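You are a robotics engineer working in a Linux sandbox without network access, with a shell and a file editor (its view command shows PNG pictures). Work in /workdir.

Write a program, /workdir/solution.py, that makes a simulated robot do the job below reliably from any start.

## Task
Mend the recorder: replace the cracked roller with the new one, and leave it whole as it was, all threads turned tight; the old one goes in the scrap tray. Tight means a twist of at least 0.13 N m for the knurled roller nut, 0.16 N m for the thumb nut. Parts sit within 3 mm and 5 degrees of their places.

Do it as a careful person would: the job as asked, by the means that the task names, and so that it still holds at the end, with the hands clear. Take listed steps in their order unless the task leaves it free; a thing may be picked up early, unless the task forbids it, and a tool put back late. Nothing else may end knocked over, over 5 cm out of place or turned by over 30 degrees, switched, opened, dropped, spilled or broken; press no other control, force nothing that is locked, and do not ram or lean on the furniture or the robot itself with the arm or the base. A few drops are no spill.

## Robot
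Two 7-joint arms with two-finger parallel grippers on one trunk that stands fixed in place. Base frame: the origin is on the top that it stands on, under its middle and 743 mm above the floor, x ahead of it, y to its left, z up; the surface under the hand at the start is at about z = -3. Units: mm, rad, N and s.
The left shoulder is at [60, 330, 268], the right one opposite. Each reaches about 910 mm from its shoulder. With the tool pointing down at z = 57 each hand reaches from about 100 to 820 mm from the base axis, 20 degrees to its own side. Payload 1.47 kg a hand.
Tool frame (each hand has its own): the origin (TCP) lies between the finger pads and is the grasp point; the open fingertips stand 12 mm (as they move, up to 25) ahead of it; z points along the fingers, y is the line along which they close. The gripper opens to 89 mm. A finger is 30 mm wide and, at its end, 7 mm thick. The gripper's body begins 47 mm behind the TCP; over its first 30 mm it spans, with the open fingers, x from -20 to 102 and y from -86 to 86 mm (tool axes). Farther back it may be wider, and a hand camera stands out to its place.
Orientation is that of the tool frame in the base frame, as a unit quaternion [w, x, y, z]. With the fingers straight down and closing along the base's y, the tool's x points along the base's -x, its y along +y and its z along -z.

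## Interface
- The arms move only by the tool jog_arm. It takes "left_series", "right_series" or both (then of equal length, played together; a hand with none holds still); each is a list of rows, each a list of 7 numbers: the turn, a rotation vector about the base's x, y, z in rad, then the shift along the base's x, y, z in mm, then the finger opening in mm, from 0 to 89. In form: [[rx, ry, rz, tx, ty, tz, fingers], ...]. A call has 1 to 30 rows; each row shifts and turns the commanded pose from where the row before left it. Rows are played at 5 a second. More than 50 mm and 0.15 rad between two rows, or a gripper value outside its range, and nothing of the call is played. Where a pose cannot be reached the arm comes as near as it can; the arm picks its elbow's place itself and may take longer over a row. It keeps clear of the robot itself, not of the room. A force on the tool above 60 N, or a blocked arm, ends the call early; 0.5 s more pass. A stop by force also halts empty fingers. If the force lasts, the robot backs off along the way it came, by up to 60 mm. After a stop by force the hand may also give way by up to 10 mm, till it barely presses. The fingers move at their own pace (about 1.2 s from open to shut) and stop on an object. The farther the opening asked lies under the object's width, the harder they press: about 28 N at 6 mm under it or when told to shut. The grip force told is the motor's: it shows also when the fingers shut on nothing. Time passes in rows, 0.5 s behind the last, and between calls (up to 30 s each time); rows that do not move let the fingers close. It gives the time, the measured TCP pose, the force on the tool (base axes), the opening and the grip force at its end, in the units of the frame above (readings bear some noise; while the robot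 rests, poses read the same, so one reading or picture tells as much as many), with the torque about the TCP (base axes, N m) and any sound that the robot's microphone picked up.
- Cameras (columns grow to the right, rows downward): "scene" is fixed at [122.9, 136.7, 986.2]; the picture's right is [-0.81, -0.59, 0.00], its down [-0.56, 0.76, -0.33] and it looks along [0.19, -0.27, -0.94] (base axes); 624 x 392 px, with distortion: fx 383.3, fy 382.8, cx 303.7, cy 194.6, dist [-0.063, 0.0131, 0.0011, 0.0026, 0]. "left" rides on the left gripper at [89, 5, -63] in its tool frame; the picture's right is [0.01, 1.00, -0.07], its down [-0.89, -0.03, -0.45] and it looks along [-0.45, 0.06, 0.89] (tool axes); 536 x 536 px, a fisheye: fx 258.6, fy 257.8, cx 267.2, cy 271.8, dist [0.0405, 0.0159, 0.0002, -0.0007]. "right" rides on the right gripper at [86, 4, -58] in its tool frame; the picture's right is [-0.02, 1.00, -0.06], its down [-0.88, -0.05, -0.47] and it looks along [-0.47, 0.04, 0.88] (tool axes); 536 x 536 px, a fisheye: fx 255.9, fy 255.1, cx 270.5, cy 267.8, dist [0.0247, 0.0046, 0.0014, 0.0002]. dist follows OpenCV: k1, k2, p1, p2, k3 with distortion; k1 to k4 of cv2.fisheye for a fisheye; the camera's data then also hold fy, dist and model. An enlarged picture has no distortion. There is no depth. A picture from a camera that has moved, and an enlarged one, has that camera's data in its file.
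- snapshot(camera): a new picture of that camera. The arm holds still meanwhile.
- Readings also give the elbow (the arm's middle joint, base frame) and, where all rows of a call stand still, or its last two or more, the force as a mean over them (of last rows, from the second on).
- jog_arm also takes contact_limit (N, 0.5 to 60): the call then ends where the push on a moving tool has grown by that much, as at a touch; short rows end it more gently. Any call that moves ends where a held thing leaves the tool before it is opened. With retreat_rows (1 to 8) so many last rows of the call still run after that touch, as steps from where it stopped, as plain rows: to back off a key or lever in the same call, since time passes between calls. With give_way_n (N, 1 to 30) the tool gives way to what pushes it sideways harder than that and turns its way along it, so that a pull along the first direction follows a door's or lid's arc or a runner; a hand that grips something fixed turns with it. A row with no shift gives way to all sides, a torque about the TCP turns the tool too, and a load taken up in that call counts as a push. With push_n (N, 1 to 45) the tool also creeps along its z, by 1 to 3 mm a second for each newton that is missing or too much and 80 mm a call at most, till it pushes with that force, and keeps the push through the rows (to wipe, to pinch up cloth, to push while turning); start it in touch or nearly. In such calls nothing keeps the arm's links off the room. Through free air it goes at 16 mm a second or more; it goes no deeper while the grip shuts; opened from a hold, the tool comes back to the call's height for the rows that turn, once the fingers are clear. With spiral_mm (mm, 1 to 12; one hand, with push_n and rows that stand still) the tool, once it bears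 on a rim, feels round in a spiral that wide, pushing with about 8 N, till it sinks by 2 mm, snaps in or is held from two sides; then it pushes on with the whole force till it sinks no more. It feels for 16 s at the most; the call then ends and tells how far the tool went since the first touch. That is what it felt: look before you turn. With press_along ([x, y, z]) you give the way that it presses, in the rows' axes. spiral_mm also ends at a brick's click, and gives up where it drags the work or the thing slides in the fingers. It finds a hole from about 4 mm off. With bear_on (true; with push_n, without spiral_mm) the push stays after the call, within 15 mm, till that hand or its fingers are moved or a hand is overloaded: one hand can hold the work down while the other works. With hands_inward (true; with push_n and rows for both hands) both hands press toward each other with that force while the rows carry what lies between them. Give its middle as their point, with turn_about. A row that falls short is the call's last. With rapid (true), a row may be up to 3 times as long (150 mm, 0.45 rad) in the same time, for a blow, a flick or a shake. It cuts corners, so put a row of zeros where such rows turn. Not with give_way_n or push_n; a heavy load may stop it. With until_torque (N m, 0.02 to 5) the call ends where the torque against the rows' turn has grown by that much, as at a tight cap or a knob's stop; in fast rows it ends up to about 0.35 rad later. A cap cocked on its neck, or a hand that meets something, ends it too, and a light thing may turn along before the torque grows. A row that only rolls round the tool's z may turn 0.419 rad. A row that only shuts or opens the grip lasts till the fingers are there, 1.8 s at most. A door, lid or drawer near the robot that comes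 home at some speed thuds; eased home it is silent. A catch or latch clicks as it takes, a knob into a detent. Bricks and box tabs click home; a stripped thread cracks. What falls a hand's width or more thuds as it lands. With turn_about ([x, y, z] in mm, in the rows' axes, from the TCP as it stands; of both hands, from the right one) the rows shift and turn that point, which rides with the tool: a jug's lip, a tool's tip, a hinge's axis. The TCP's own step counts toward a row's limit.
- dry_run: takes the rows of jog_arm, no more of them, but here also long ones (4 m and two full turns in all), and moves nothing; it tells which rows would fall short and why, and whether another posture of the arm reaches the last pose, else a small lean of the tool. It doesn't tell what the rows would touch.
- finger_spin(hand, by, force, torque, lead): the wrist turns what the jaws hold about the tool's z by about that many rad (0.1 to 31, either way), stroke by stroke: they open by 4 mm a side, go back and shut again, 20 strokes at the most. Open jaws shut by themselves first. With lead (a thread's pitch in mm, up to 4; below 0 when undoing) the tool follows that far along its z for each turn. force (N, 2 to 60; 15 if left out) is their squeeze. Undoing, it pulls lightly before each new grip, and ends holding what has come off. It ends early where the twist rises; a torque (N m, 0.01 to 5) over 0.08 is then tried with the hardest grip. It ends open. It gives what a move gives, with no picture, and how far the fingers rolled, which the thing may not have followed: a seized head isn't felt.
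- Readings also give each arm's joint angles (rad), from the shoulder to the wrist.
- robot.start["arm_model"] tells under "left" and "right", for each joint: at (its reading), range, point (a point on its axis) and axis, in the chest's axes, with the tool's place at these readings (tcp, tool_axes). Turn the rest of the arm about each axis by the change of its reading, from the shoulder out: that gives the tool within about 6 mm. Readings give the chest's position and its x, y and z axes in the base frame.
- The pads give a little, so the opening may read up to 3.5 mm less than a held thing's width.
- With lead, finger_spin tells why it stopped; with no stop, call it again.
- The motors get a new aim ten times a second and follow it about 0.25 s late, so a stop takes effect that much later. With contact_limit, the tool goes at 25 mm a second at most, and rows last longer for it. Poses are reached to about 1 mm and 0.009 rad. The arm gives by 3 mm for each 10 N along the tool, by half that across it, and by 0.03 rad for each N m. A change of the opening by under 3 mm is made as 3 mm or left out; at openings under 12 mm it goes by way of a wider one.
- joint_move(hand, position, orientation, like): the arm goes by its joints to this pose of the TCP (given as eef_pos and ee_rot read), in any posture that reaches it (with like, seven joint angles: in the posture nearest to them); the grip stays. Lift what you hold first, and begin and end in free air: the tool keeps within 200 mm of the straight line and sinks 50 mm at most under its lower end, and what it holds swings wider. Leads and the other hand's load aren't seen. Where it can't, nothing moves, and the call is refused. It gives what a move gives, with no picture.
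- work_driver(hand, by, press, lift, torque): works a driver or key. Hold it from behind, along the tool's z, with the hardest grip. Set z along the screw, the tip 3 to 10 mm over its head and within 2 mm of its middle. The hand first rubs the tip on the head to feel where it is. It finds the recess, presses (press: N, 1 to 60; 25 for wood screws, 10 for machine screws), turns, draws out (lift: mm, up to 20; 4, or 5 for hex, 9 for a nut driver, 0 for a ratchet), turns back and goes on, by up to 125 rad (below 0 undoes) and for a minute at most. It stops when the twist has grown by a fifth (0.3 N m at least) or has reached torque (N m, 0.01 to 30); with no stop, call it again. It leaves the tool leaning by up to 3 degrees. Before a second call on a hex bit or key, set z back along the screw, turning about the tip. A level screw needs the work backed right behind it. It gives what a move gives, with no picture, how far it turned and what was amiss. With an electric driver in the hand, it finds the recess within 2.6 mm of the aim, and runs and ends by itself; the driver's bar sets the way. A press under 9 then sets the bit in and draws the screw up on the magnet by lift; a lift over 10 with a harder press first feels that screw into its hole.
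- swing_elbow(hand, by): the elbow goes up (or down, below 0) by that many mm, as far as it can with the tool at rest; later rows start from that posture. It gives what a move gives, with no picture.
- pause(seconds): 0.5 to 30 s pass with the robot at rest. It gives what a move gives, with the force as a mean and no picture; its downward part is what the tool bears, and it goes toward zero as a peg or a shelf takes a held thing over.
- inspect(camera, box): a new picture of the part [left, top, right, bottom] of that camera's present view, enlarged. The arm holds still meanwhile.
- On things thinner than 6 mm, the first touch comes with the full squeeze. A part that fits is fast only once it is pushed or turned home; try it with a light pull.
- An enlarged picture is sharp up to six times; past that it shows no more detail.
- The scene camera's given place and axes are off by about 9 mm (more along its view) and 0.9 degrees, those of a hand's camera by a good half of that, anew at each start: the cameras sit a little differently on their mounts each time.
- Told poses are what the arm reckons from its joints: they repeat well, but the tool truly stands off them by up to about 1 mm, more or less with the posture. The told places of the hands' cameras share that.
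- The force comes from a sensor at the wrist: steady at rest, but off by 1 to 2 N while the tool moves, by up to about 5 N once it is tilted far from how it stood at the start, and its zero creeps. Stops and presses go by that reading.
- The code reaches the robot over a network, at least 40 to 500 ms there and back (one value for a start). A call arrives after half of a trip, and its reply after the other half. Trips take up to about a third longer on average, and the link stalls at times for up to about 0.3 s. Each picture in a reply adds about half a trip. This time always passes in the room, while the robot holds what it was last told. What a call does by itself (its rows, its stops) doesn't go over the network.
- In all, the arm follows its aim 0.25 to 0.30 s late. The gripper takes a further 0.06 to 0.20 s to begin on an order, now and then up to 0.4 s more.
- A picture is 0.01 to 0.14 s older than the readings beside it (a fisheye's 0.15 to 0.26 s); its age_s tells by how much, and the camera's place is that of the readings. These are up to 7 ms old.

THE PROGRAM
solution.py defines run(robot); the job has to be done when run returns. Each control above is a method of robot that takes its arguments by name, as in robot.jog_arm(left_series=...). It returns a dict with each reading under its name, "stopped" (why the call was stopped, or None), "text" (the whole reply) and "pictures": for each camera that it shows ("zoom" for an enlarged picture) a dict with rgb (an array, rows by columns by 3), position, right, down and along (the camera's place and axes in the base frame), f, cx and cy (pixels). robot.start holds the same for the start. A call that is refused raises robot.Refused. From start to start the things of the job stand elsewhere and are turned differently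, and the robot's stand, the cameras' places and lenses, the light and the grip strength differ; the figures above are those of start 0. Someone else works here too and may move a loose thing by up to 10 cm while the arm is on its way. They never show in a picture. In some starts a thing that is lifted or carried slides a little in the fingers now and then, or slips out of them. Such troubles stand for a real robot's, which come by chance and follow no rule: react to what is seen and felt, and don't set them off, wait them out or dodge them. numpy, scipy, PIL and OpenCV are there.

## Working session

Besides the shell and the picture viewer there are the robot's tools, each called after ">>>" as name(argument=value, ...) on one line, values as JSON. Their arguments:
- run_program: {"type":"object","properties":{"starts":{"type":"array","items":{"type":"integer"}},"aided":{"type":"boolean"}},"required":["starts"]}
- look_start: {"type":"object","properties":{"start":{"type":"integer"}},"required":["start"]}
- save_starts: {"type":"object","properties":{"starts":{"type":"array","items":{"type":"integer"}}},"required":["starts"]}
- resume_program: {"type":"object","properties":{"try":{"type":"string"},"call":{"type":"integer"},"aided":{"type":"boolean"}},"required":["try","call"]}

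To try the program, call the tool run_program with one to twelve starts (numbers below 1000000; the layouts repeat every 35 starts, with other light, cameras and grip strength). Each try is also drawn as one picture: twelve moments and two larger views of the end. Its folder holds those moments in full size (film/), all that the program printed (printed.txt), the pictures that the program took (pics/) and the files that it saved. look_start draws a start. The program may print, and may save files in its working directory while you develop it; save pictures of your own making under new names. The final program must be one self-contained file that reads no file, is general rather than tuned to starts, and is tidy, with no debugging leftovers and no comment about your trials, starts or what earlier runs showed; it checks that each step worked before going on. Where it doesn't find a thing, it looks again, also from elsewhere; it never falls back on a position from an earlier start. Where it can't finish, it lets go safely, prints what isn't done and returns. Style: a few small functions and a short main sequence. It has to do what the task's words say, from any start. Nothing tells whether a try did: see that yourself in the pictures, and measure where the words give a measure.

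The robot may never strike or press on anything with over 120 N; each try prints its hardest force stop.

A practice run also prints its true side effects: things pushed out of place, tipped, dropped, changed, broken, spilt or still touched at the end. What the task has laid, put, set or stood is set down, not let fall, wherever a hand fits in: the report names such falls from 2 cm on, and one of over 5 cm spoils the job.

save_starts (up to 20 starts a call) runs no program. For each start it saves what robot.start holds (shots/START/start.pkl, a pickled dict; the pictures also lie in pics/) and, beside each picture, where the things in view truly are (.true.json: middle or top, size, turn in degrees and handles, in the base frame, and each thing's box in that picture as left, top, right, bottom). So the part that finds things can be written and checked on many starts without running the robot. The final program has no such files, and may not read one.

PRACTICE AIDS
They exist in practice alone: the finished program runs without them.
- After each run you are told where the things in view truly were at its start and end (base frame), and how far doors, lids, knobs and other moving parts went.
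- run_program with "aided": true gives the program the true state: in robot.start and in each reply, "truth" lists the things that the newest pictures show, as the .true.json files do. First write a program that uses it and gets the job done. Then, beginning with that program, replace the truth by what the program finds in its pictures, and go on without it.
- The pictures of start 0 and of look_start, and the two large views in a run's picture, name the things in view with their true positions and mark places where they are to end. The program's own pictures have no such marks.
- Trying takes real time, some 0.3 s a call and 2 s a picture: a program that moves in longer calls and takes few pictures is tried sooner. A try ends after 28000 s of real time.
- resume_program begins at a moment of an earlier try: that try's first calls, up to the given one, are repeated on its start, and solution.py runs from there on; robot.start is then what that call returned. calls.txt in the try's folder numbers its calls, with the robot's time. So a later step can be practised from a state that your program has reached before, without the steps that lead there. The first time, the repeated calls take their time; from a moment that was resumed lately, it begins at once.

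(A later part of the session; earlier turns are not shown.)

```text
set t 107.8 p [ 355.5 -209.1   33.1] aim [0. 0. 0.] yaw 0.2 z [0.002 0.   ] op 30.4 27.0 F [-0.5  0.   0.8] M [-0.02, 0.0, 0.0] j7 -2.775 ["stopped in row 16 (right hand): the force on the tool changed by as much as was asked; the commanded pose now lies on the row's line, as far along as "]
      new roller [355.0, -209.0, 12.0] [30.0, 30.0, 16.0] 87.0 0 [4.0, 20.0]
real 222.86014366149902

start 8: the program ran to its end; ended at 158 s after 112 calls; force stops 0; side effects: none; picture: runs/013_start8/film.png
truly, at the start (base frame, mm): new roller middle [422.0, -81.0, 21.0], turned -118.0 degrees; head cover middle [285.0, 125.0, 121.0], turned -78.0 degrees; thumb nut middle [269.0, 201.0, 142.0], turned -78.0 degrees; thumb nut middle [302.0, 49.0, 142.0], turned -78.0 degrees; scrap tray top [427.0, -171.0, 15.0], turned -75.0 degrees; recorder middle [340.0, 137.0, 78.0], turned -78.0 degrees; scrap tray middle [427.0, -171.0, 23.0], turned -75.0 degrees; recorder work board middle [345.0, 138.0, 5.0], turned -78.0 degrees; leaflet middle [657.0, -49.0, 132.0], turned -78.0 degrees
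truly, at the end (base frame, mm): new roller middle [421.0, -81.0, 21.0], turned -118.0 degrees; head cover middle [285.0, 125.0, 121.0], turned -78.0 degrees; thumb nut middle [269.0, 201.0, 142.0], turned -78.0 degrees; thumb nut middle [302.0, 49.0, 142.0], turned -78.0 degrees; scrap tray top [428.0, -173.0, 15.0], turned -76.0 degrees; scrap tray middle [428.0, -173.0, 23.0], turned -76.0 degrees; leaflet middle [657.0, -49.0, 132.0], turned -78.0 degrees; recorder middle [340.0, 137.0, 78.0], turned -78.0 degrees; recorder work board middle [345.0, 138.0, 5.0], turned -78.0 degrees; folded blue shorts middle [592.0, -57.0, -236.0], turned -76.0 degrees; folded blue shorts middle [573.0, -64.0, -253.0], turned -79.0 degrees
 j7 -0.745 
      new roller [422.0, -81.0, 21.0] [34.0, 34.0, 18.0] -118.0 0 [11.0, 30.0]
back t 123.6 p [421.8 -82.1 180.1] aim [ 0.1  0.8 -0.1] yaw 0.1 z [-0.     0.006] op 0.0 21.1 F [ 0.3 -0.4  0.1] M [0.04, 0.03, 0.01] j7 -2.606 
      new roller [422.0, -81.0, 21.0] [34.0, 34.0, 18.0] -118.0 0 [11.0, 30.0]
low t 125.2 p [421.5 -81.4  58.9] aim [0.3 0.  0.8] yaw 0.1 z [-0.006 -0.   ] op 0.0 21.3 F [ 0.  -1.1 -0.5] M [0.14, 0.0, 0.01] j7 -2.299 
      new roller [422.0, -81.0, 21.0] [34.0, 34.0, 18.0] -118.0 0 [11.0, 30.0]
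set t 127.2 p [422.1 -80.6  54.2] aim [0. 0. 0.] yaw 0.1 z [-0.002 -0.002] op 0.0 21.4 F [ 0.  -0.6  1. ] M [0.07, 0.0, 0.01] j7 -2.278 ["stopped in row 5 (right hand): the force on the tool changed by as much as was asked; the commanded pose now lies on the row's line, as far along as t"]
      new roller [422.0, -81.0, 21.0] [34.0, 34.0, 18.0] -118.0 0 [11.0, 30.0]
      new roller [422.0, -81.0, 21.0] [34.0, 34.0, 18.0] -118.0 0 [11.0, 30.0]
new t 141.0 p [422.1 -81.3  50.5] aim [-0.2  0.5 -0.8] yaw -0.2 z [ 0.004 -0.002] op 34.4 27.2 F [-1.  -1.   3.3] M [0.02, 0.01, 0.01] j7 -2.258 
      new roller [422.0, -81.0, 21.0] [34.0, 34.0, 18.0] -118.0 0 [11.0, 30.0]
up t 142.6 p [421.6 -81.1 180.1] aim [ 0.2  0.2 -0.1] yaw -0.3 z [0.    0.004] op 34.4 28.1 F [ 0.3 -0.3 -0.1] M [0.05, 0.03, -0.01] j7 -2.595 
      new roller [421.0, -81.0, 150.0] [34.0, 34.0, 18.0] -118.0 0 [141.0, 159.0]
go t 146.0 p [392.1  19.1 179.9] aim [-0.1 -0.1  0.1] yaw -85.9 z [0.001 0.001] op 34.4 28.0 F [ 0.2 -0.3  0.2] M [0.05, 0.01, 0.0] j7 -0.679 
      new roller [392.0, 20.0, 150.0] [34.0, 34.0, 18.0] 156.0 0 [141.0, 159.0]
back t 150.6 p [421.7 -81.3 179.7] aim [0.2 0.2 0.2] yaw 0.2 z [ 0.    -0.002] op 34.4 27.8 F [ 0.3 -0.4 -0.2] M [0.05, 0.05, 0.01] j7 -2.213 
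      new roller [421.0, -81.0, 150.0] [34.0, 34.0, 18.0] -118.0 0 [141.0, 159.0]
low t 152.2 p [421.8 -80.7  60.1] aim [ 0.1 -0.3 -0.1] yaw 0.2 z [ 0.002 -0.002] op 34.4 27.9 F [ 0.1 -0.1 -0.1] M [0.04, 0.03, 0.0] j7 -2.075 
      new roller [421.0, -81.0, 30.0] [34.0, 34.0, 18.0] -118.0 0 [21.0, 39.0]
set t 154.5 p [421.6 -81.2  50.5] aim [0. 0. 0.] yaw 0.2 z [ 0.    -0.002] op 34.4 27.8 F [-0.4 -0.5  0.9] M [0.03, 0.03, 0.0] j7 -2.054 ["stopped in row 7 (right hand): the force on the tool changed by as much as was asked; the commanded pose now lies on the row's line, as far along as t"]
      new roller [421.0, -81.0, 21.0] [34.0, 34.0, 18.0] -118.0 0 [11.0, 30.0]
real 283.62524223327637

start 11: the program ran to its end; ended at 106 s after 112 calls; force stops 0; side effects: none; picture: runs/013_start11/film.png
truly, at the start (base frame, mm): new roller middle [324.0, -165.0, 18.0], turned 77.0 degrees; head cover middle [226.0, 75.0, 114.0], turned -90.0 degrees; thumb nut middle [226.0, 149.0, 135.0], turned -90.0 degrees; thumb nut middle [226.0, 0.0, 135.0], turned -90.0 degrees; scrap tray top [290.0, -259.0, 13.0], turned 121.0 degrees; recorder middle [280.0, 74.0, 73.0], turned -90.0 degrees; leaflet middle [549.0, -176.0, 130.0], turned -90.0 degrees; scrap tray middle [290.0, -259.0, 19.0], turned 121.0 degrees; recorder work board middle [285.0, 74.0, 3.0], turned -90.0 degrees
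truly, at the end (base frame, mm): new roller middle [325.0, -163.0, 18.0], turned 76.0 degrees; head cover middle [226.0, 75.0, 114.0], turned -90.0 degrees; thumb nut middle [226.0, 149.0, 135.0], turned -90.0 degrees; thumb nut middle [226.0, 0.0, 135.0], turned -90.0 degrees; scrap tray top [290.0, -259.0, 13.0], turned 121.0 degrees; scrap tray middle [290.0, -259.0, 19.0], turned 121.0 degrees; leaflet middle [549.0, -176.0, 130.0], turned -90.0 degrees; recorder middle [280.0, 74.0, 73.0], turned -90.0 degrees; recorder work board middle [285.0, 74.0, 3.0], turned -90.0 degrees; snare drum second tension screw middle [256.0, 637.0, -39.0], turned to -0.0 degrees (shut 0.0, open 360.0); snare drum third tension screw middle [455.0, 637.0, -39.0], turned to -0.0 degrees (shut 0.0, open 360.0)
truly, parts that move: music stand desk turns from 0 (shut) to 55 (open) degrees: 0 at the start, 0 to 0 on the way, 0 at the end; snare drum second tension screw turns from 0 (shut) to 360 (open) degrees: -0 at the start, -0 to -0 on the way, -0 at the end; snare drum third tension screw turns from 0 (shut) to 360 (open) degrees: -0 at the start, -0 to -0 on the way, -0 at the end; microphone stand boom turns from 0 (shut) to 50 (open) degrees: -0 at the start, -0 to -0 on the way, -0 at the end
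, -0.03, 0.01] j7 -1.154 
      new roller [294.0, -67.0, 160.0] [33.0, 33.0, 18.0] -9.0 0 [151.0, 169.0]
back t 78.9 p [ 323.6 -164.8  179.8] aim [ 0.3 -0.1  0.1] yaw -0.2 z [0. 0.] op 32.5 27.9 F [-0.1  0.2 -0.6] M [-0.04, -0.01, 0.0] j7 -2.754 
      new roller [324.0, -165.0, 160.0] [33.0, 33.0, 18.0] 77.0 0 [151.0, 169.0]
low t 80.3 p [ 323.8 -164.6   59.6] aim [ 0.1 -0.2  0.3] yaw -0.1 z [0. 0.] op 32.5 28.2 F [ 0.  -0.1 -0.4] M [0.01, 0.0, 0.01] j7 -2.705 
      new roller [325.0, -164.0, 39.0] [33.0, 33.0, 18.0] 77.0 0 [30.0, 48.0]
set t 83.6 p [ 323.9 -164.3   38.1] aim [0. 0. 0.] yaw -0.1 z [0. 0.] op 32.5 27.7 F [-0.1  0.1  0.6] M [-0.02, -0.01, 0.01] j7 -2.663 ["stopped in row 14 (right hand): the force on the tool changed by as much as was asked; the commanded pose now lies on the row's line, as far along as "]
      new roller [325.0, -164.0, 18.0] [33.0, 33.0, 18.0] 77.0 0 [9.0, 27.0]
      new roller [325.0, -164.0, 18.0] [33.0, 33.0, 18.0] 77.0 0 [9.0, 27.0]
new t 92.9 p [ 324.8 -164.4   38.1] aim [ 0.1  0.1 -0. ] yaw -0.1 z [0. 0.] op 32.5 27.6 F [-0.2 -0.2  0.4] M [0.01, -0.02, 0.01] j7 -2.656 
      new roller [325.0, -164.0, 18.0] [33.0, 33.0, 18.0] 77.0 0 [9.0, 27.0]
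up t 94.3 p [ 324.3 -164.6  180.2] aim [ 0.4  0.2 -0.1] yaw -0.1 z [0. 0.] op 32.5 27.8 F [ 0.   0.  -0.8] M [0.0, 0.01, 0.0] j7 -2.758 
      new roller [324.0, -164.0, 160.0] [33.0, 33.0, 18.0] 77.0 0 [151.0, 169.0]
go t 97.1 p [294.9 -63.6 180.4] aim [ 0.1 -0.3 -0.3] yaw -85.5 z [0.004 0.004] op 32.5 28.3 F [-0.1  0.  -0.6] M [0.0, -0.01, 0.01] j7 -1.183 
      new roller [295.0, -63.0, 160.0] [33.0, 33.0, 18.0] -9.0 0 [151.0, 169.0]
back t 99.8 p [ 325.4 -164.4  180.6] aim [-0.3  0.3 -0.4] yaw -0.3 z [-0.    -0.002] op 32.5 27.9 F [-0.2  0.4 -0.6] M [-0.07, -0.03, 0.0] j7 -2.77 
      new roller [325.0, -164.0, 160.0] [33.0, 33.0, 18.0] 76.0 0 [151.0, 169.0]
low t 101.0 p [ 324.9 -163.7   60.6] aim [ 0.2 -0.3 -0.4] yaw -0.2 z [ 0.002 -0.004] op 32.5 27.9 F [-0.1  0.  -0.5] M [0.0, -0.03, 0.0] j7 -2.712 
      new roller [325.0, -164.0, 40.0] [33.0, 33.0, 18.0] 76.0 0 [31.0, 49.0]
set t 104.2 p [ 325.1 -163.3   37.9] aim [0. 0. 0.] yaw -0.3 z [-0.    -0.002] op 32.5 28.1 F [-0.4 -0.2  0.5] M [0.0, -0.03, 0.0] j7 -2.66 ["stopped in row 13 (right hand): the force on the tool changed by as much as was asked; the commanded pose now lies on the row's line, as far along as "]
      new roller [325.0, -163.0, 18.0] [33.0, 33.0, 18.0] 76.0 0 [9.0, 27.0]
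real 242.0572259426117

start 13: the program ran to its end; ended at 112 s after 112 calls; force stops 0; side effects: none; picture: runs/013_start13/film.png
truly, at the start (base frame, mm): new roller middle [398.0, -175.0, 14.0], turned -68.0 degrees; head cover middle [285.0, 64.0, 105.0], turned -85.0 degrees; thumb nut middle [278.0, 135.0, 125.0], turned -85.0 degrees; thumb nut middle [292.0, -6.0, 125.0], turned -85.0 degrees; scrap tray top [471.0, -224.0, 9.0], turned 80.0 degrees; recorder middle [336.0, 69.0, 66.0], turned -85.0 degrees; recorder work board middle [341.0, 70.0, 0.0], turned -85.0 degrees; scrap tray middle [471.0, -224.0, 16.0], turned 80.0 degrees; leaflet middle [628.0, -154.0, 127.0], turned -85.0 degrees
truly, at the end (base frame, mm): new roller middle [400.0, -174.0, 14.0], turned -68.0 degrees; head cover middle [285.0, 64.0, 105.0], turned -85.0 degrees; thumb nut middle [278.0, 135.0, 125.0], turned -85.0 degrees; thumb nut middle [292.0, -6.0, 125.0], turned -85.0 degrees; scrap tray top [471.0, -224.0, 9.0], turned 80.0 degrees; scrap tray middle [471.0, -224.0, 16.0], turned 80.0 degrees; leaflet middle [628.0, -154.0, 127.0], turned -85.0 degrees; recorder middle [336.0, 69.0, 66.0], turned -85.0 degrees; recorder work board middle [341.0, 70.0, 0.0], turned -85.0 degrees; snare drum second tension screw middle [258.0, 627.0, -42.0], turned to -0.0 degrees (shut 0.0, open 360.0)
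truly, parts that move: snare drum second tension screw turns from 0 (shut) to 360 (open) degrees: -0 at the start, -0 to -0 on the way, -0 at the end
ler [368.0, -76.0, 158.0] [31.0, 31.0, 17.0] -154.0 1 [150.0, 167.0]
back t 80.6 p [ 397.8 -174.3  180. ] aim [ 0.1 -0.5  0. ] yaw -0.1 z [-0.002  0.   ] op 30.9 27.9 F [ 0.   0.1 -0.3] M [-0.02, 0.0, -0.01] j7 -2.759 
      new roller [398.0, -174.0, 158.0] [31.0, 31.0, 17.0] -68.0 0 [150.0, 167.0]
low t 82.6 p [ 399.3 -175.5   59.8] aim [-1.   0.5  0.1] yaw -0.1 z [-0.002  0.   ] op 30.9 28.1 F [ 0.   0.  -0.2] M [0.0, -0.01, -0.01] j7 -2.71 
      new roller [400.0, -175.0, 38.0] [31.0, 31.0, 17.0] -68.0 0 [30.0, 47.0]
set t 86.3 p [ 398.9 -175.7   35.5] aim [0. 0. 0.] yaw -0.1 z [-0.002  0.   ] op 30.9 27.6 F [0.2 0.1 0.2] M [-0.01, 0.03, -0.01] j7 -2.686 ["stopped in row 15 (right hand): the force on the tool changed by as much as was asked; the commanded pose now lies on the row's line, as far along as "]
      new roller [399.0, -175.0, 14.0] [31.0, 31.0, 17.0] -68.0 0 [6.0, 22.0]
      new roller [399.0, -175.0, 14.0] [31.0, 31.0, 17.0] -68.0 0 [6.0, 22.0]
new t 97.0 p [ 399.  -174.7   35.3] aim [-0.  -0.1 -0.2] yaw 0.0 z [ 0.    -0.002] op 30.9 27.8 F [0.  0.1 0.6] M [-0.05, 0.0, 0.0] j7 -2.683 
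      new roller [399.0, -175.0, 14.0] [31.0, 31.0, 17.0] -68.0 0 [6.0, 22.0]
up t 98.4 p [ 398.6 -174.9  180. ] aim [0.3 0.  0. ] yaw 0.0 z [0. 0.] op 30.9 27.9 F [0.2 0.2 0. ] M [-0.04, 0.02, -0.01] j7 -2.761 
      new roller [399.0, -175.0, 159.0] [31.0, 31.0, 17.0] -68.0 0 [150.0, 167.0]
go t 101.3 p [369.  -74.1 180.1] aim [ 0.  -0.6 -0.1] yaw -85.9 z [ 0.003 -0.003] op 30.9 27.8 F [0.2 0.1 0. ] M [-0.02, 0.02, -0.01] j7 -1.04 
      new roller [369.0, -74.0, 159.0] [31.0, 31.0, 17.0] -154.0 0 [150.0, 167.0]
back t 104.2 p [ 398.8 -175.3  180.3] aim [ 0.1  0.2 -0.2] yaw -0.1 z [0.004 0.004] op 30.9 27.3 F [-0.1  0.3 -0.1] M [-0.04, -0.01, -0.02] j7 -2.78 
      new roller [399.0, -175.0, 159.0] [31.0, 31.0, 17.0] -68.0 0 [150.0, 167.0]
low t 105.5 p [ 398.9 -175.1   60.2] aim [ 0.   0.  -0.1] yaw -0.1 z [0.004 0.004] op 30.9 27.9 F [-0.1  0.1  0. ] M [-0.01, -0.04, 0.0] j7 -2.716 
      new roller [400.0, -175.0, 39.0] [31.0, 31.0, 17.0] -68.0 0 [30.0, 47.0]
set t 109.1 p [ 399.  -174.8   35.5] aim [0. 0. 0.] yaw -0.1 z [0.002 0.004] op 30.9 28.3 F [-0.2  0.1  0.8] M [-0.06, 0.03, -0.01] j7 -2.681 ["stopped in row 15 (right hand): the force on the tool changed by as much as was asked; the commanded pose now lies on the row's line, as far along as "]
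      new roller [400.0, -174.0, 14.0] [31.0, 31.0, 17.0] -68.0 0 [6.0, 22.0]
real 226.91977262496948

start 15: the program ran to its end; ended at 107 s after 112 calls; force stops 0; side effects: none; picture: runs/013_start15/film.png
truly, at the start (base frame, mm): new roller middle [375.0, -236.0, 17.0], turned -81.0 degrees; head cover middle [321.0, 42.0, 108.0], turned -98.0 degrees; thumb nut middle [331.0, 112.0, 128.0], turned -98.0 degrees; thumb nut middle [312.0, -27.0, 128.0], turned -98.0 degrees; scrap tray top [438.0, -256.0, 13.0], turned 80.0 degrees; scrap tray middle [438.0, -256.0, 19.0], turned 80.0 degrees; leaflet middle [606.0, -248.0, 130.0], turned -98.0 degrees; recorder middle [372.0, 35.0, 69.0], turned -98.0 degrees; recorder work board middle [376.0, 35.0, 3.0], turned -98.0 degrees
truly, at the end (base frame, mm): new roller middle [375.0, -234.0, 17.0], turned -81.0 degrees; head cover middle [321.0, 42.0, 108.0], turned -98.0 degrees; thumb nut middle [331.0, 112.0, 128.0], turned -98.0 degrees; thumb nut middle [312.0, -27.0, 128.0], turned -98.0 degrees; scrap tray top [438.0, -256.0, 13.0], turned 80.0 degrees; scrap tray middle [438.0, -256.0, 19.0], turned 80.0 degrees; leaflet middle [606.0, -248.0, 130.0], turned -98.0 degrees; recorder middle [372.0, 35.0, 69.0], turned -98.0 degrees; recorder work board middle [376.0, 35.0, 3.0], turned -98.0 degrees; snare drum second tension screw middle [422.0, 597.0, -39.0], turned to -0.0 degrees (shut 0.0, open 360.0)
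truly, parts that move: snare drum second tension screw turns from 0 (shut) to 360 (open) degrees: -0 at the start, -0 to -0 on the way, -0 at the end
6.0, 159.0] [31.0, 31.0, 17.0] -167.0 0 [150.0, 167.0]
back t 77.8 p [ 375.6 -235.1  180.8] aim [-0.4 -0.6 -0.6] yaw 0.2 z [-0.002  0.002] op 30.7 27.7 F [-0.3  0.1 -0.9] M [-0.02, -0.05, 0.0] j7 -2.854 
      new roller [375.0, -235.0, 160.0] [31.0, 31.0, 17.0] -80.0 0 [152.0, 169.0]
low t 79.0 p [ 374.4 -235.1   60.2] aim [ 0.5 -0.4 -0.1] yaw 0.1 z [-0.004  0.002] op 30.7 28.3 F [-0.6  0.2 -0.8] M [-0.03, -0.08, 0.0] j7 -2.852 
      new roller [374.0, -235.0, 39.0] [31.0, 31.0, 17.0] -81.0 0 [31.0, 48.0]
set t 82.4 p [ 374.8 -235.    38.4] aim [0. 0. 0.] yaw 0.2 z [-0.004  0.002] op 30.7 28.1 F [-0.6 -0.1 -0.1] M [0.02, -0.06, 0.0] j7 -2.855 ["stopped in row 14 (right hand): the force on the tool changed by as much as was asked; the commanded pose now lies on the row's line, as far along as "]
      new roller [375.0, -235.0, 17.0] [31.0, 31.0, 17.0] -81.0 0 [9.0, 26.0]
      new roller [375.0, -235.0, 17.0] [31.0, 31.0, 17.0] -81.0 0 [9.0, 26.0]
new t 92.5 p [ 374.8 -235.5   37.3] aim [0.2 0.1 0.4] yaw 0.2 z [-0.     0.002] op 30.7 28.1 F [-0.5  0.  -0.3] M [0.0, -0.09, 0.0] j7 -2.855 
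      new roller [375.0, -235.0, 18.0] [31.0, 31.0, 17.0] -81.0 0 [9.0, 26.0]
up t 93.9 p [ 374.7 -235.7  180.3] aim [ 0.2  0.2 -0.2] yaw 0.1 z [-0.     0.002] op 30.7 28.1 F [-0.4  0.  -1. ] M [0.01, -0.06, -0.01] j7 -2.841 
      new roller [374.0, -236.0, 161.0] [31.0, 31.0, 17.0] -81.0 0 [152.0, 169.0]
go t 96.6 p [ 345.1 -134.5  180.3] aim [-0.1 -0.3 -0.2] yaw -85.9 z [-0.001 -0.001] op 30.7 28.0 F [-0.2  0.1 -0.9] M [0.0, -0.02, -0.01] j7 -1.196 
      new roller [346.0, -134.0, 161.0] [31.0, 31.0, 17.0] -167.0 0 [152.0, 169.0]
back t 100.2 p [ 374.5 -234.2  179.8] aim [ 0.4 -0.6  0.1] yaw 0.1 z [-0.002 -0.   ] op 30.7 27.7 F [-0.1  0.2 -1.2] M [-0.03, -0.01, 0.0] j7 -2.848 
      new roller [374.0, -234.0, 160.0] [31.0, 31.0, 17.0] -81.0 0 [152.0, 168.0]
low t 101.4 p [ 374.6 -234.5   59.9] aim [ 0.2 -0.2  0.1] yaw 0.1 z [0.002 0.002] op 30.7 27.6 F [-0.5 -0.2 -1. ] M [0.02, -0.08, 0.0] j7 -2.848 
      new roller [375.0, -235.0, 40.0] [31.0, 31.0, 17.0] -81.0 0 [32.0, 48.0]
set t 104.8 p [ 375.4 -234.3   37.2] aim [0. 0. 0.] yaw 0.1 z [0.002 0.002] op 30.7 27.5 F [-0.2 -0.1 -0.5] M [0.02, -0.03, 0.0] j7 -2.848 ["stopped in row 14 (right hand): the force on the tool changed by as much as was asked; the commanded pose now lies on the row's line, as far along as "]
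      new roller [375.0, -234.0, 17.0] [31.0, 31.0, 17.0] -81.0 0 [9.0, 26.0]
real 225.89371156692505

start 26: the program ran to its end; ended at 140 s after 113 calls; force stops 0; side effects: none; picture: runs/013_start26/film.png
truly, at the start (base frame, mm): new roller middle [336.0, -260.0, 20.0], turned 144.0 degrees; head cover middle [306.0, -23.0, 115.0], turned -104.0 degrees; thumb nut middle [324.0, 49.0, 136.0], turned -104.0 degrees; thumb nut middle [288.0, -95.0, 136.0], turned -104.0 degrees; scrap tray top [381.0, -348.0, 15.0], turned 75.0 degrees; recorder middle [358.0, -36.0, 74.0], turned -104.0 degrees; leaflet middle [559.0, -344.0, 132.0], turned -104.0 degrees; recorder work board middle [363.0, -37.0, 5.0], turned -104.0 degrees; scrap tray middle [381.0, -348.0, 22.0], turned 75.0 degrees
truly, at the end (base frame, mm): new roller middle [337.0, -261.0, 20.0], turned 143.0 degrees; head cover middle [306.0, -23.0, 115.0], turned -104.0 degrees; thumb nut middle [324.0, 49.0, 136.0], turned -104.0 degrees; thumb nut middle [288.0, -95.0, 136.0], turned -104.0 degrees; scrap tray top [381.0, -348.0, 15.0], turned 75.0 degrees; scrap tray middle [381.0, -348.0, 22.0], turned 75.0 degrees; leaflet middle [559.0, -344.0, 132.0], turned -104.0 degrees; recorder middle [358.0, -36.0, 74.0], turned -104.0 degrees; recorder work board middle [363.0, -37.0, 5.0], turned -104.0 degrees; snare drum second tension screw middle [471.0, 516.0, -37.0], turned to -0.0 degrees (shut 0.0, open 360.0)
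truly, parts that move: snare drum second tension screw turns from 0 (shut) to 360 (open) degrees: -0 at the start, -0 to -0 on the way, -0 at the end; microphone stand boom turns from 0 (shut) to 50 (open) degrees: -0 at the start, -0 to -0 on the way, -0 at the end
 159.0] [33.0, 33.0, 17.0] 58.0 0 [151.0, 168.0]
back t 106.5 p [ 336.2 -260.6  179.8] aim [-0.1  0.4  0.1] yaw -0.3 z [0.    0.002] op 32.8 27.5 F [ 0.2  0.2 -0.8] M [-0.03, 0.03, -0.01] j7 -2.953 
      new roller [336.0, -261.0, 160.0] [33.0, 33.0, 17.0] 144.0 0 [151.0, 168.0]
low t 108.2 p [ 336.1 -260.6   60.1] aim [-0.   0.3 -0.1] yaw -0.3 z [0.002 0.002] op 32.8 27.6 F [ 0.5 -0.2  0.2] M [0.03, 0.08, -0.01] j7 -2.936 
      new roller [336.0, -261.0, 40.0] [33.0, 33.0, 17.0] 144.0 0 [31.0, 49.0]
set t 111.5 p [ 336.7 -260.1   40. ] aim [0. 0. 0.] yaw -0.5 z [0.    0.002] op 32.8 27.9 F [0.4 0.4 0.4] M [-0.07, 0.07, 0.0] j7 -2.927 ["stopped in row 13 (right hand): the force on the tool changed by as much as was asked; the commanded pose now lies on the row's line, as far along as "]
      new roller [336.0, -260.0, 20.0] [33.0, 33.0, 17.0] 144.0 0 [11.0, 29.0]
      new roller [336.0, -260.0, 20.0] [33.0, 33.0, 17.0] 144.0 0 [11.0, 29.0]
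new t 123.7 p [ 335.8 -260.    40.4] aim [ 0.2 -0.  -0.2] yaw -0.0 z [-0.002 -0.002] op 32.8 27.9 F [0.3 0.6 0.2] M [-0.1, 0.03, -0.01] j7 -2.913 
      new roller [337.0, -260.0, 20.0] [33.0, 33.0, 17.0] 144.0 0 [11.0, 29.0]
up t 125.5 p [ 335.5 -259.7  179.6] aim [ 0.4 -0.2  0.3] yaw 0.1 z [-0.002 -0.002] op 32.8 28.2 F [ 0.3  0.1 -0.5] M [-0.01, 0.04, -0.01] j7 -2.939 
      new roller [336.0, -260.0, 159.0] [33.0, 33.0, 17.0] 144.0 0 [150.0, 168.0]
go t 128.5 p [ 305.6 -159.5  179.4] aim [ 0.3 -0.3  0.4] yaw -85.8 z [-0.001 -0.004] op 32.8 27.7 F [ 0.7  0.  -0.4] M [0.0, 0.09, -0.01] j7 -1.377 
      new roller [306.0, -161.0, 159.0] [33.0, 33.0, 17.0] 58.0 0 [150.0, 168.0]
back t 132.2 p [ 335.6 -261.   180.2] aim [ 0.3  0.7 -0.1] yaw -0.2 z [0.002 0.004] op 32.8 28.2 F [ 0.1  0.4 -1. ] M [-0.06, 0.01, 0.0] j7 -2.941 
      new roller [337.0, -261.0, 160.0] [33.0, 33.0, 17.0] 143.0 0 [151.0, 169.0]
low t 133.6 p [ 336.6 -260.    60.4] aim [-0.5 -0.2 -0.3] yaw -0.1 z [0.004 0.002] op 32.8 27.6 F [ 0.3  0.5 -0.2] M [-0.08, 0.03, 0.0] j7 -2.937 
      new roller [338.0, -260.0, 40.0] [33.0, 33.0, 17.0] 143.0 0 [31.0, 49.0]
set t 136.8 p [ 336.2 -260.3   40.3] aim [0. 0. 0.] yaw -0.2 z [0.002 0.002] op 32.8 28.3 F [-0.7 -0.1  0.8] M [-0.07, -0.01, -0.02] j7 -2.93 ["stopped in row 12 (right hand): the force on the tool changed by as much as was asked; the commanded pose now lies on the row's line, as far along as "]
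      new roller [337.0, -261.0, 20.0] [33.0, 33.0, 17.0] 143.0 0 [11.0, 29.0]
real 266.7620620727539

start 32: the program ran to its end; ended at 151 s after 112 calls; force stops 0; side effects: none; picture: runs/013_start32/film.png
truly, at the start (base frame, mm): new roller middle [355.0, -182.0, 19.0], turned 163.0 degrees; head cover middle [295.0, 65.0, 110.0], turned -97.0 degrees; thumb nut middle [303.0, 135.0, 130.0], turned -97.0 degrees; thumb nut middle [286.0, -6.0, 130.0], turned -97.0 degrees; scrap tray top [418.0, -251.0, 14.0], turned 93.0 degrees; recorder middle [345.0, 59.0, 71.0], turned -97.0 degrees; leaflet middle [583.0, -222.0, 132.0], turned -97.0 degrees; scrap tray middle [418.0, -251.0, 21.0], turned 93.0 degrees; recorder work board middle [350.0, 58.0, 5.0], turned -97.0 degrees
truly, at the end (base frame, mm): new roller middle [433.0, -141.0, 19.0], turned 158.0 degrees; head cover middle [295.0, 65.0, 110.0], turned -97.0 degrees; thumb nut middle [303.0, 135.0, 130.0], turned -97.0 degrees; thumb nut middle [286.0, -6.0, 130.0], turned -97.0 degrees; scrap tray top [418.0, -251.0, 14.0], turned 93.0 degrees; scrap tray middle [418.0, -251.0, 21.0], turned 93.0 degrees; leaflet middle [583.0, -222.0, 132.0], turned -97.0 degrees; recorder middle [346.0, 59.0, 71.0], turned -97.0 degrees; recorder work board middle [350.0, 58.0, 5.0], turned -97.0 degrees; snare drum second tension screw middle [388.0, 620.0, -37.0], turned to -0.0 degrees (shut 0.0, open 360.0)
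truly, parts that move: snare drum second tension screw turns from 0 (shut) to 360 (open) degrees: -0 at the start, -0 to -0 on the way, -0 at the end
w roller [433.0, -141.0, 19.0] [32.0, 32.0, 17.0] 158.0 0 [10.0, 27.0]
back t 114.9 p [ 355.3 -182.7  180.4] aim [-0.2  0.5 -0.3] yaw 0.0 z [-0.002  0.   ] op 0.0 22.3 F [-0.1  0.6  0.4] M [-0.1, 0.0, 0.01] j7 -2.796 
      new roller [433.0, -141.0, 19.0] [32.0, 32.0, 17.0] 158.0 0 [10.0, 27.0]
low t 116.4 p [ 354.5 -182.    60.4] aim [ 0.4 -0.1 -0.3] yaw -0.0 z [-0.004 -0.002] op 0.0 22.6 F [-0.4  0.3 -0.2] M [-0.05, -0.03, 0.01] j7 -2.731 
      new roller [433.0, -141.0, 19.0] [32.0, 32.0, 17.0] 158.0 0 [10.0, 27.0]
set t 120.3 p [ 355.  -182.3   34.5] aim [0. 0. 0.] yaw -0.0 z [-0.002 -0.002] op 0.0 22.8 F [-0.5 -0.1  0.6] M [-0.02, -0.05, 0.0] j7 -2.691 ["stopped in row 15 (right hand): the force on the tool changed by as much as was asked; the commanded pose now lies on the row's line, as far along as "]
      new roller [433.0, -141.0, 19.0] [32.0, 32.0, 17.0] 158.0 0 [10.0, 27.0]
      new roller [433.0, -141.0, 19.0] [32.0, 32.0, 17.0] 158.0 0 [10.0, 27.0]
new t 134.8 p [ 433.8 -133.9   92.2] aim [-0.2  0.1  0.3] yaw 0.6 z [0.006 0.022] op 0.0 20.6 F [-0.2  0.2  0.4] M [-0.04, -0.03, 0.0] j7 -2.672 
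      new roller [433.0, -141.0, 19.0] [32.0, 32.0, 17.0] 158.0 0 [10.0, 27.0]
up t 136.2 p [ 432.9 -134.4  179.5] aim [0.5 0.4 0.3] yaw 0.5 z [0.004 0.   ] op 0.0 21.1 F [ 0.   0.1 -0.3] M [-0.05, 0.01, 0.01] j7 -2.698 
      new roller [433.0, -141.0, 19.0] [32.0, 32.0, 17.0] 158.0 0 [10.0, 27.0]
go t 139.5 p [403.8 -41.2 179.8] aim [-0.6  0.1  0.1] yaw -85.9 z [-0.001 -0.001] op 0.0 20.5 F [-0.1  0.4  0.1] M [-0.06, -0.01, 0.01] j7 -0.948 
      new roller [433.0, -141.0, 19.0] [32.0, 32.0, 17.0] 158.0 0 [10.0, 27.0]
back t 143.4 p [ 432.1 -141.7  179.9] aim [0.6 0.5 0.1] yaw 0.0 z [0. 0.] op 0.0 20.5 F [-0.2  0.  -0.2] M [-0.01, -0.02, 0.01] j7 -2.712 
      new roller [433.0, -141.0, 19.0] [32.0, 32.0, 17.0] 158.0 0 [10.0, 27.0]
low t 145.0 p [ 432.5 -141.    60. ] aim [ 0.2 -0.1 -0. ] yaw -0.1 z [-0.002 -0.002] op 0.0 20.1 F [-0.3  0.2  0.2] M [-0.04, -0.03, 0.0] j7 -2.608 
      new roller [433.0, -141.0, 19.0] [32.0, 32.0, 17.0] 158.0 0 [10.0, 27.0]
set t 147.3 p [ 433.1 -141.    51. ] aim [0. 0. 0.] yaw -0.1 z [-0.    -0.002] op 0.0 20.3 F [-0.4 -0.1  0.4] M [-0.03, -0.02, 0.01] j7 -2.597 ["stopped in row 7 (right hand): the force on the tool changed by as much as was asked; the commanded pose now lies on the row's line, as far along as t"]
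      new roller [433.0, -141.0, 18.0] [32.0, 32.0, 17.0] 158.0 0 [10.0, 27.0]
real 272.00346851348877
```

```bash
cd /workdir; grep -h -A1 '^touch' runs/013_start{1,2,3,4,5}/printed.txt | cut -c1-60 | grep -v '^--\|new\|head' | tr '\n' '|'; cat > dev/data.py <<'E'
import pickle,glob,json,cv2,numpy as np
from scipy.spatial.transform import Rotation as Rot
def loadpic(f):
    p=json.load(open(f[:-4]+'.json'))
    p={k:(np.array(v) if isinstance(v,list) else v) for k,v in p.items()}
    p['rgb']=cv2.imread(f)[...,::-1].copy();p['file']=f;return p
def load(run):
    M=pickle.load(open(f'/workdir/runs/{run}/meta.pkl','rb'))
    fs=[f for f in sorted(glob.glob(f'/workdir/runs/{run}/pics/*.png'),key=lambda f:int(f.split('/')[-1].split('_')[0])) if '/000_' not in f]
    assert len(fs)==len(M),(len(fs),len(M))
    out=[]
    for m,f in zip(M,fs):
        p=loadpic(f);p.update(m);p['rot']=Rot.from_quat(m['quat']);out.append(p)
    return out
def mont(ims,cols,sz,name='m'):
    ims=[cv2.resize(np.ascontiguousarray(i).astype(np.uint8),(sz,sz),interpolation=cv2.INTER_AREA) for i in ims]
    while len(ims)%cols: ims.append(np.zeros_like(ims[0]))
    cv2.imwrite(f'/workdir/dev/{name}.png',np.vstack([np.hstack(ims[i:i+cols]) for i in range(0,len(ims),cols)])[...,::-1])
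E
python3 - <<'E'
import sys;sys.path.insert(0,'dev')
from data import *
ims=[]
for s in (3,15,32):
    D=load(f'013_start{s}')
    ims+=[p['rgb'] for p in D if p['kind']=='zoom' and p['tag']=='cal' and p['side']=='left']
mont(ims,6,230)
E
```

```text
touch t 27.6 p [257.8  49.1 165.3] aim [0. 0. 0.] yaw 0.1 z |[258.  49. 141.]|touch t 30.6 p [257.5  49.2 165.3] aim [0. 0. 0.] yaw 0.1 z |cal t 39.0 p [258.3  49.  201.3] aim [-0.2  0.  -0.2] yaw 0.|touch t 61.8 p [251.  202.2 164.6] aim [0. 0. 0.] yaw -0.0 z|[251. 202. 141.]|touch t 65.0 p [251.  202.5 164.9] aim [0. 0. 0.] yaw -0.0 z|touch t 25.0 p [298.1  28.3 157.4] aim [0. 0. 0.] yaw -0.1 z|[298.  29. 133.]|touch t 28.0 p [297.9  28.7 157.6] aim [0. 0. 0.] yaw -0.1 z|cal t 36.9 p [299.   29.4 193.8] aim [-0.7 -0.3 -0.6] yaw -0|touch t 56.1 p [313.9 166.9 157.1] aim [0. 0. 0.] yaw 0.0 z |[314. 167. 133.]|touch t 59.0 p [313.9 166.8 157.2] aim [0. 0. 0.] yaw 0.0 z |touch t 27.3 p [309.4  68.  162.4] aim [0. 0. 0.] yaw 0.2 z |[309.  68. 138.]|touch t 30.3 p [309.3  68.  162.6] aim [0. 0. 0.] yaw 0.2 z |cal t 39.5 p [309.9  67.9 197.8] aim [-0.6  0.1  0.1] yaw 0.|touch t 59.8 p [280.9 213.2 160.6] aim [0. 0. 0.] yaw 0.0 z |[281. 213. 138.]|touch t 63.2 p [280.8 213.  160.6] aim [0. 0. 0.] yaw 0.0 z |touch t 25.5 p [275.9  64.7 157.5] aim [0. 0. 0.] yaw -0.3 z|[276.  65. 133.]|touch t 28.5 p [275.6  65.  157.2] aim [0. 0. 0.] yaw -0.2 z|cal t 36.5 p [275.   65.3 193.2] aim [ 0.7 -0.2 -0.1] yaw 0.|touch t 56.6 p [256.  205.1 157.1] aim [0. 0. 0.] yaw 0.1 z |[256. 205. 133.]|touch t 59.7 p [255.7 205.3 157. ] aim [0. 0. 0.] yaw 0.1 z |touch t 34.5 p [303.9  13.3 162.4] aim [0. 0. 0.] yaw 0.1 z |[304.  14. 138.]|touch t 37.8 p [303.5  13.8 162.7] aim [0. 0. 0.] yaw 0.1 z |cal t 48.8 p [304.4  14.4 198.6] aim [-0.3 -0.3 -0.4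] yaw -0|touch t 77.5 p [284.  157.1 162.2] aim [0. 0. 0.] yaw -0.1 z|[284. 157. 138.]|touch t 81.0 p [284.4 156.9 162.5] aim [0. 0. 0.] yaw -0.1 z|
```

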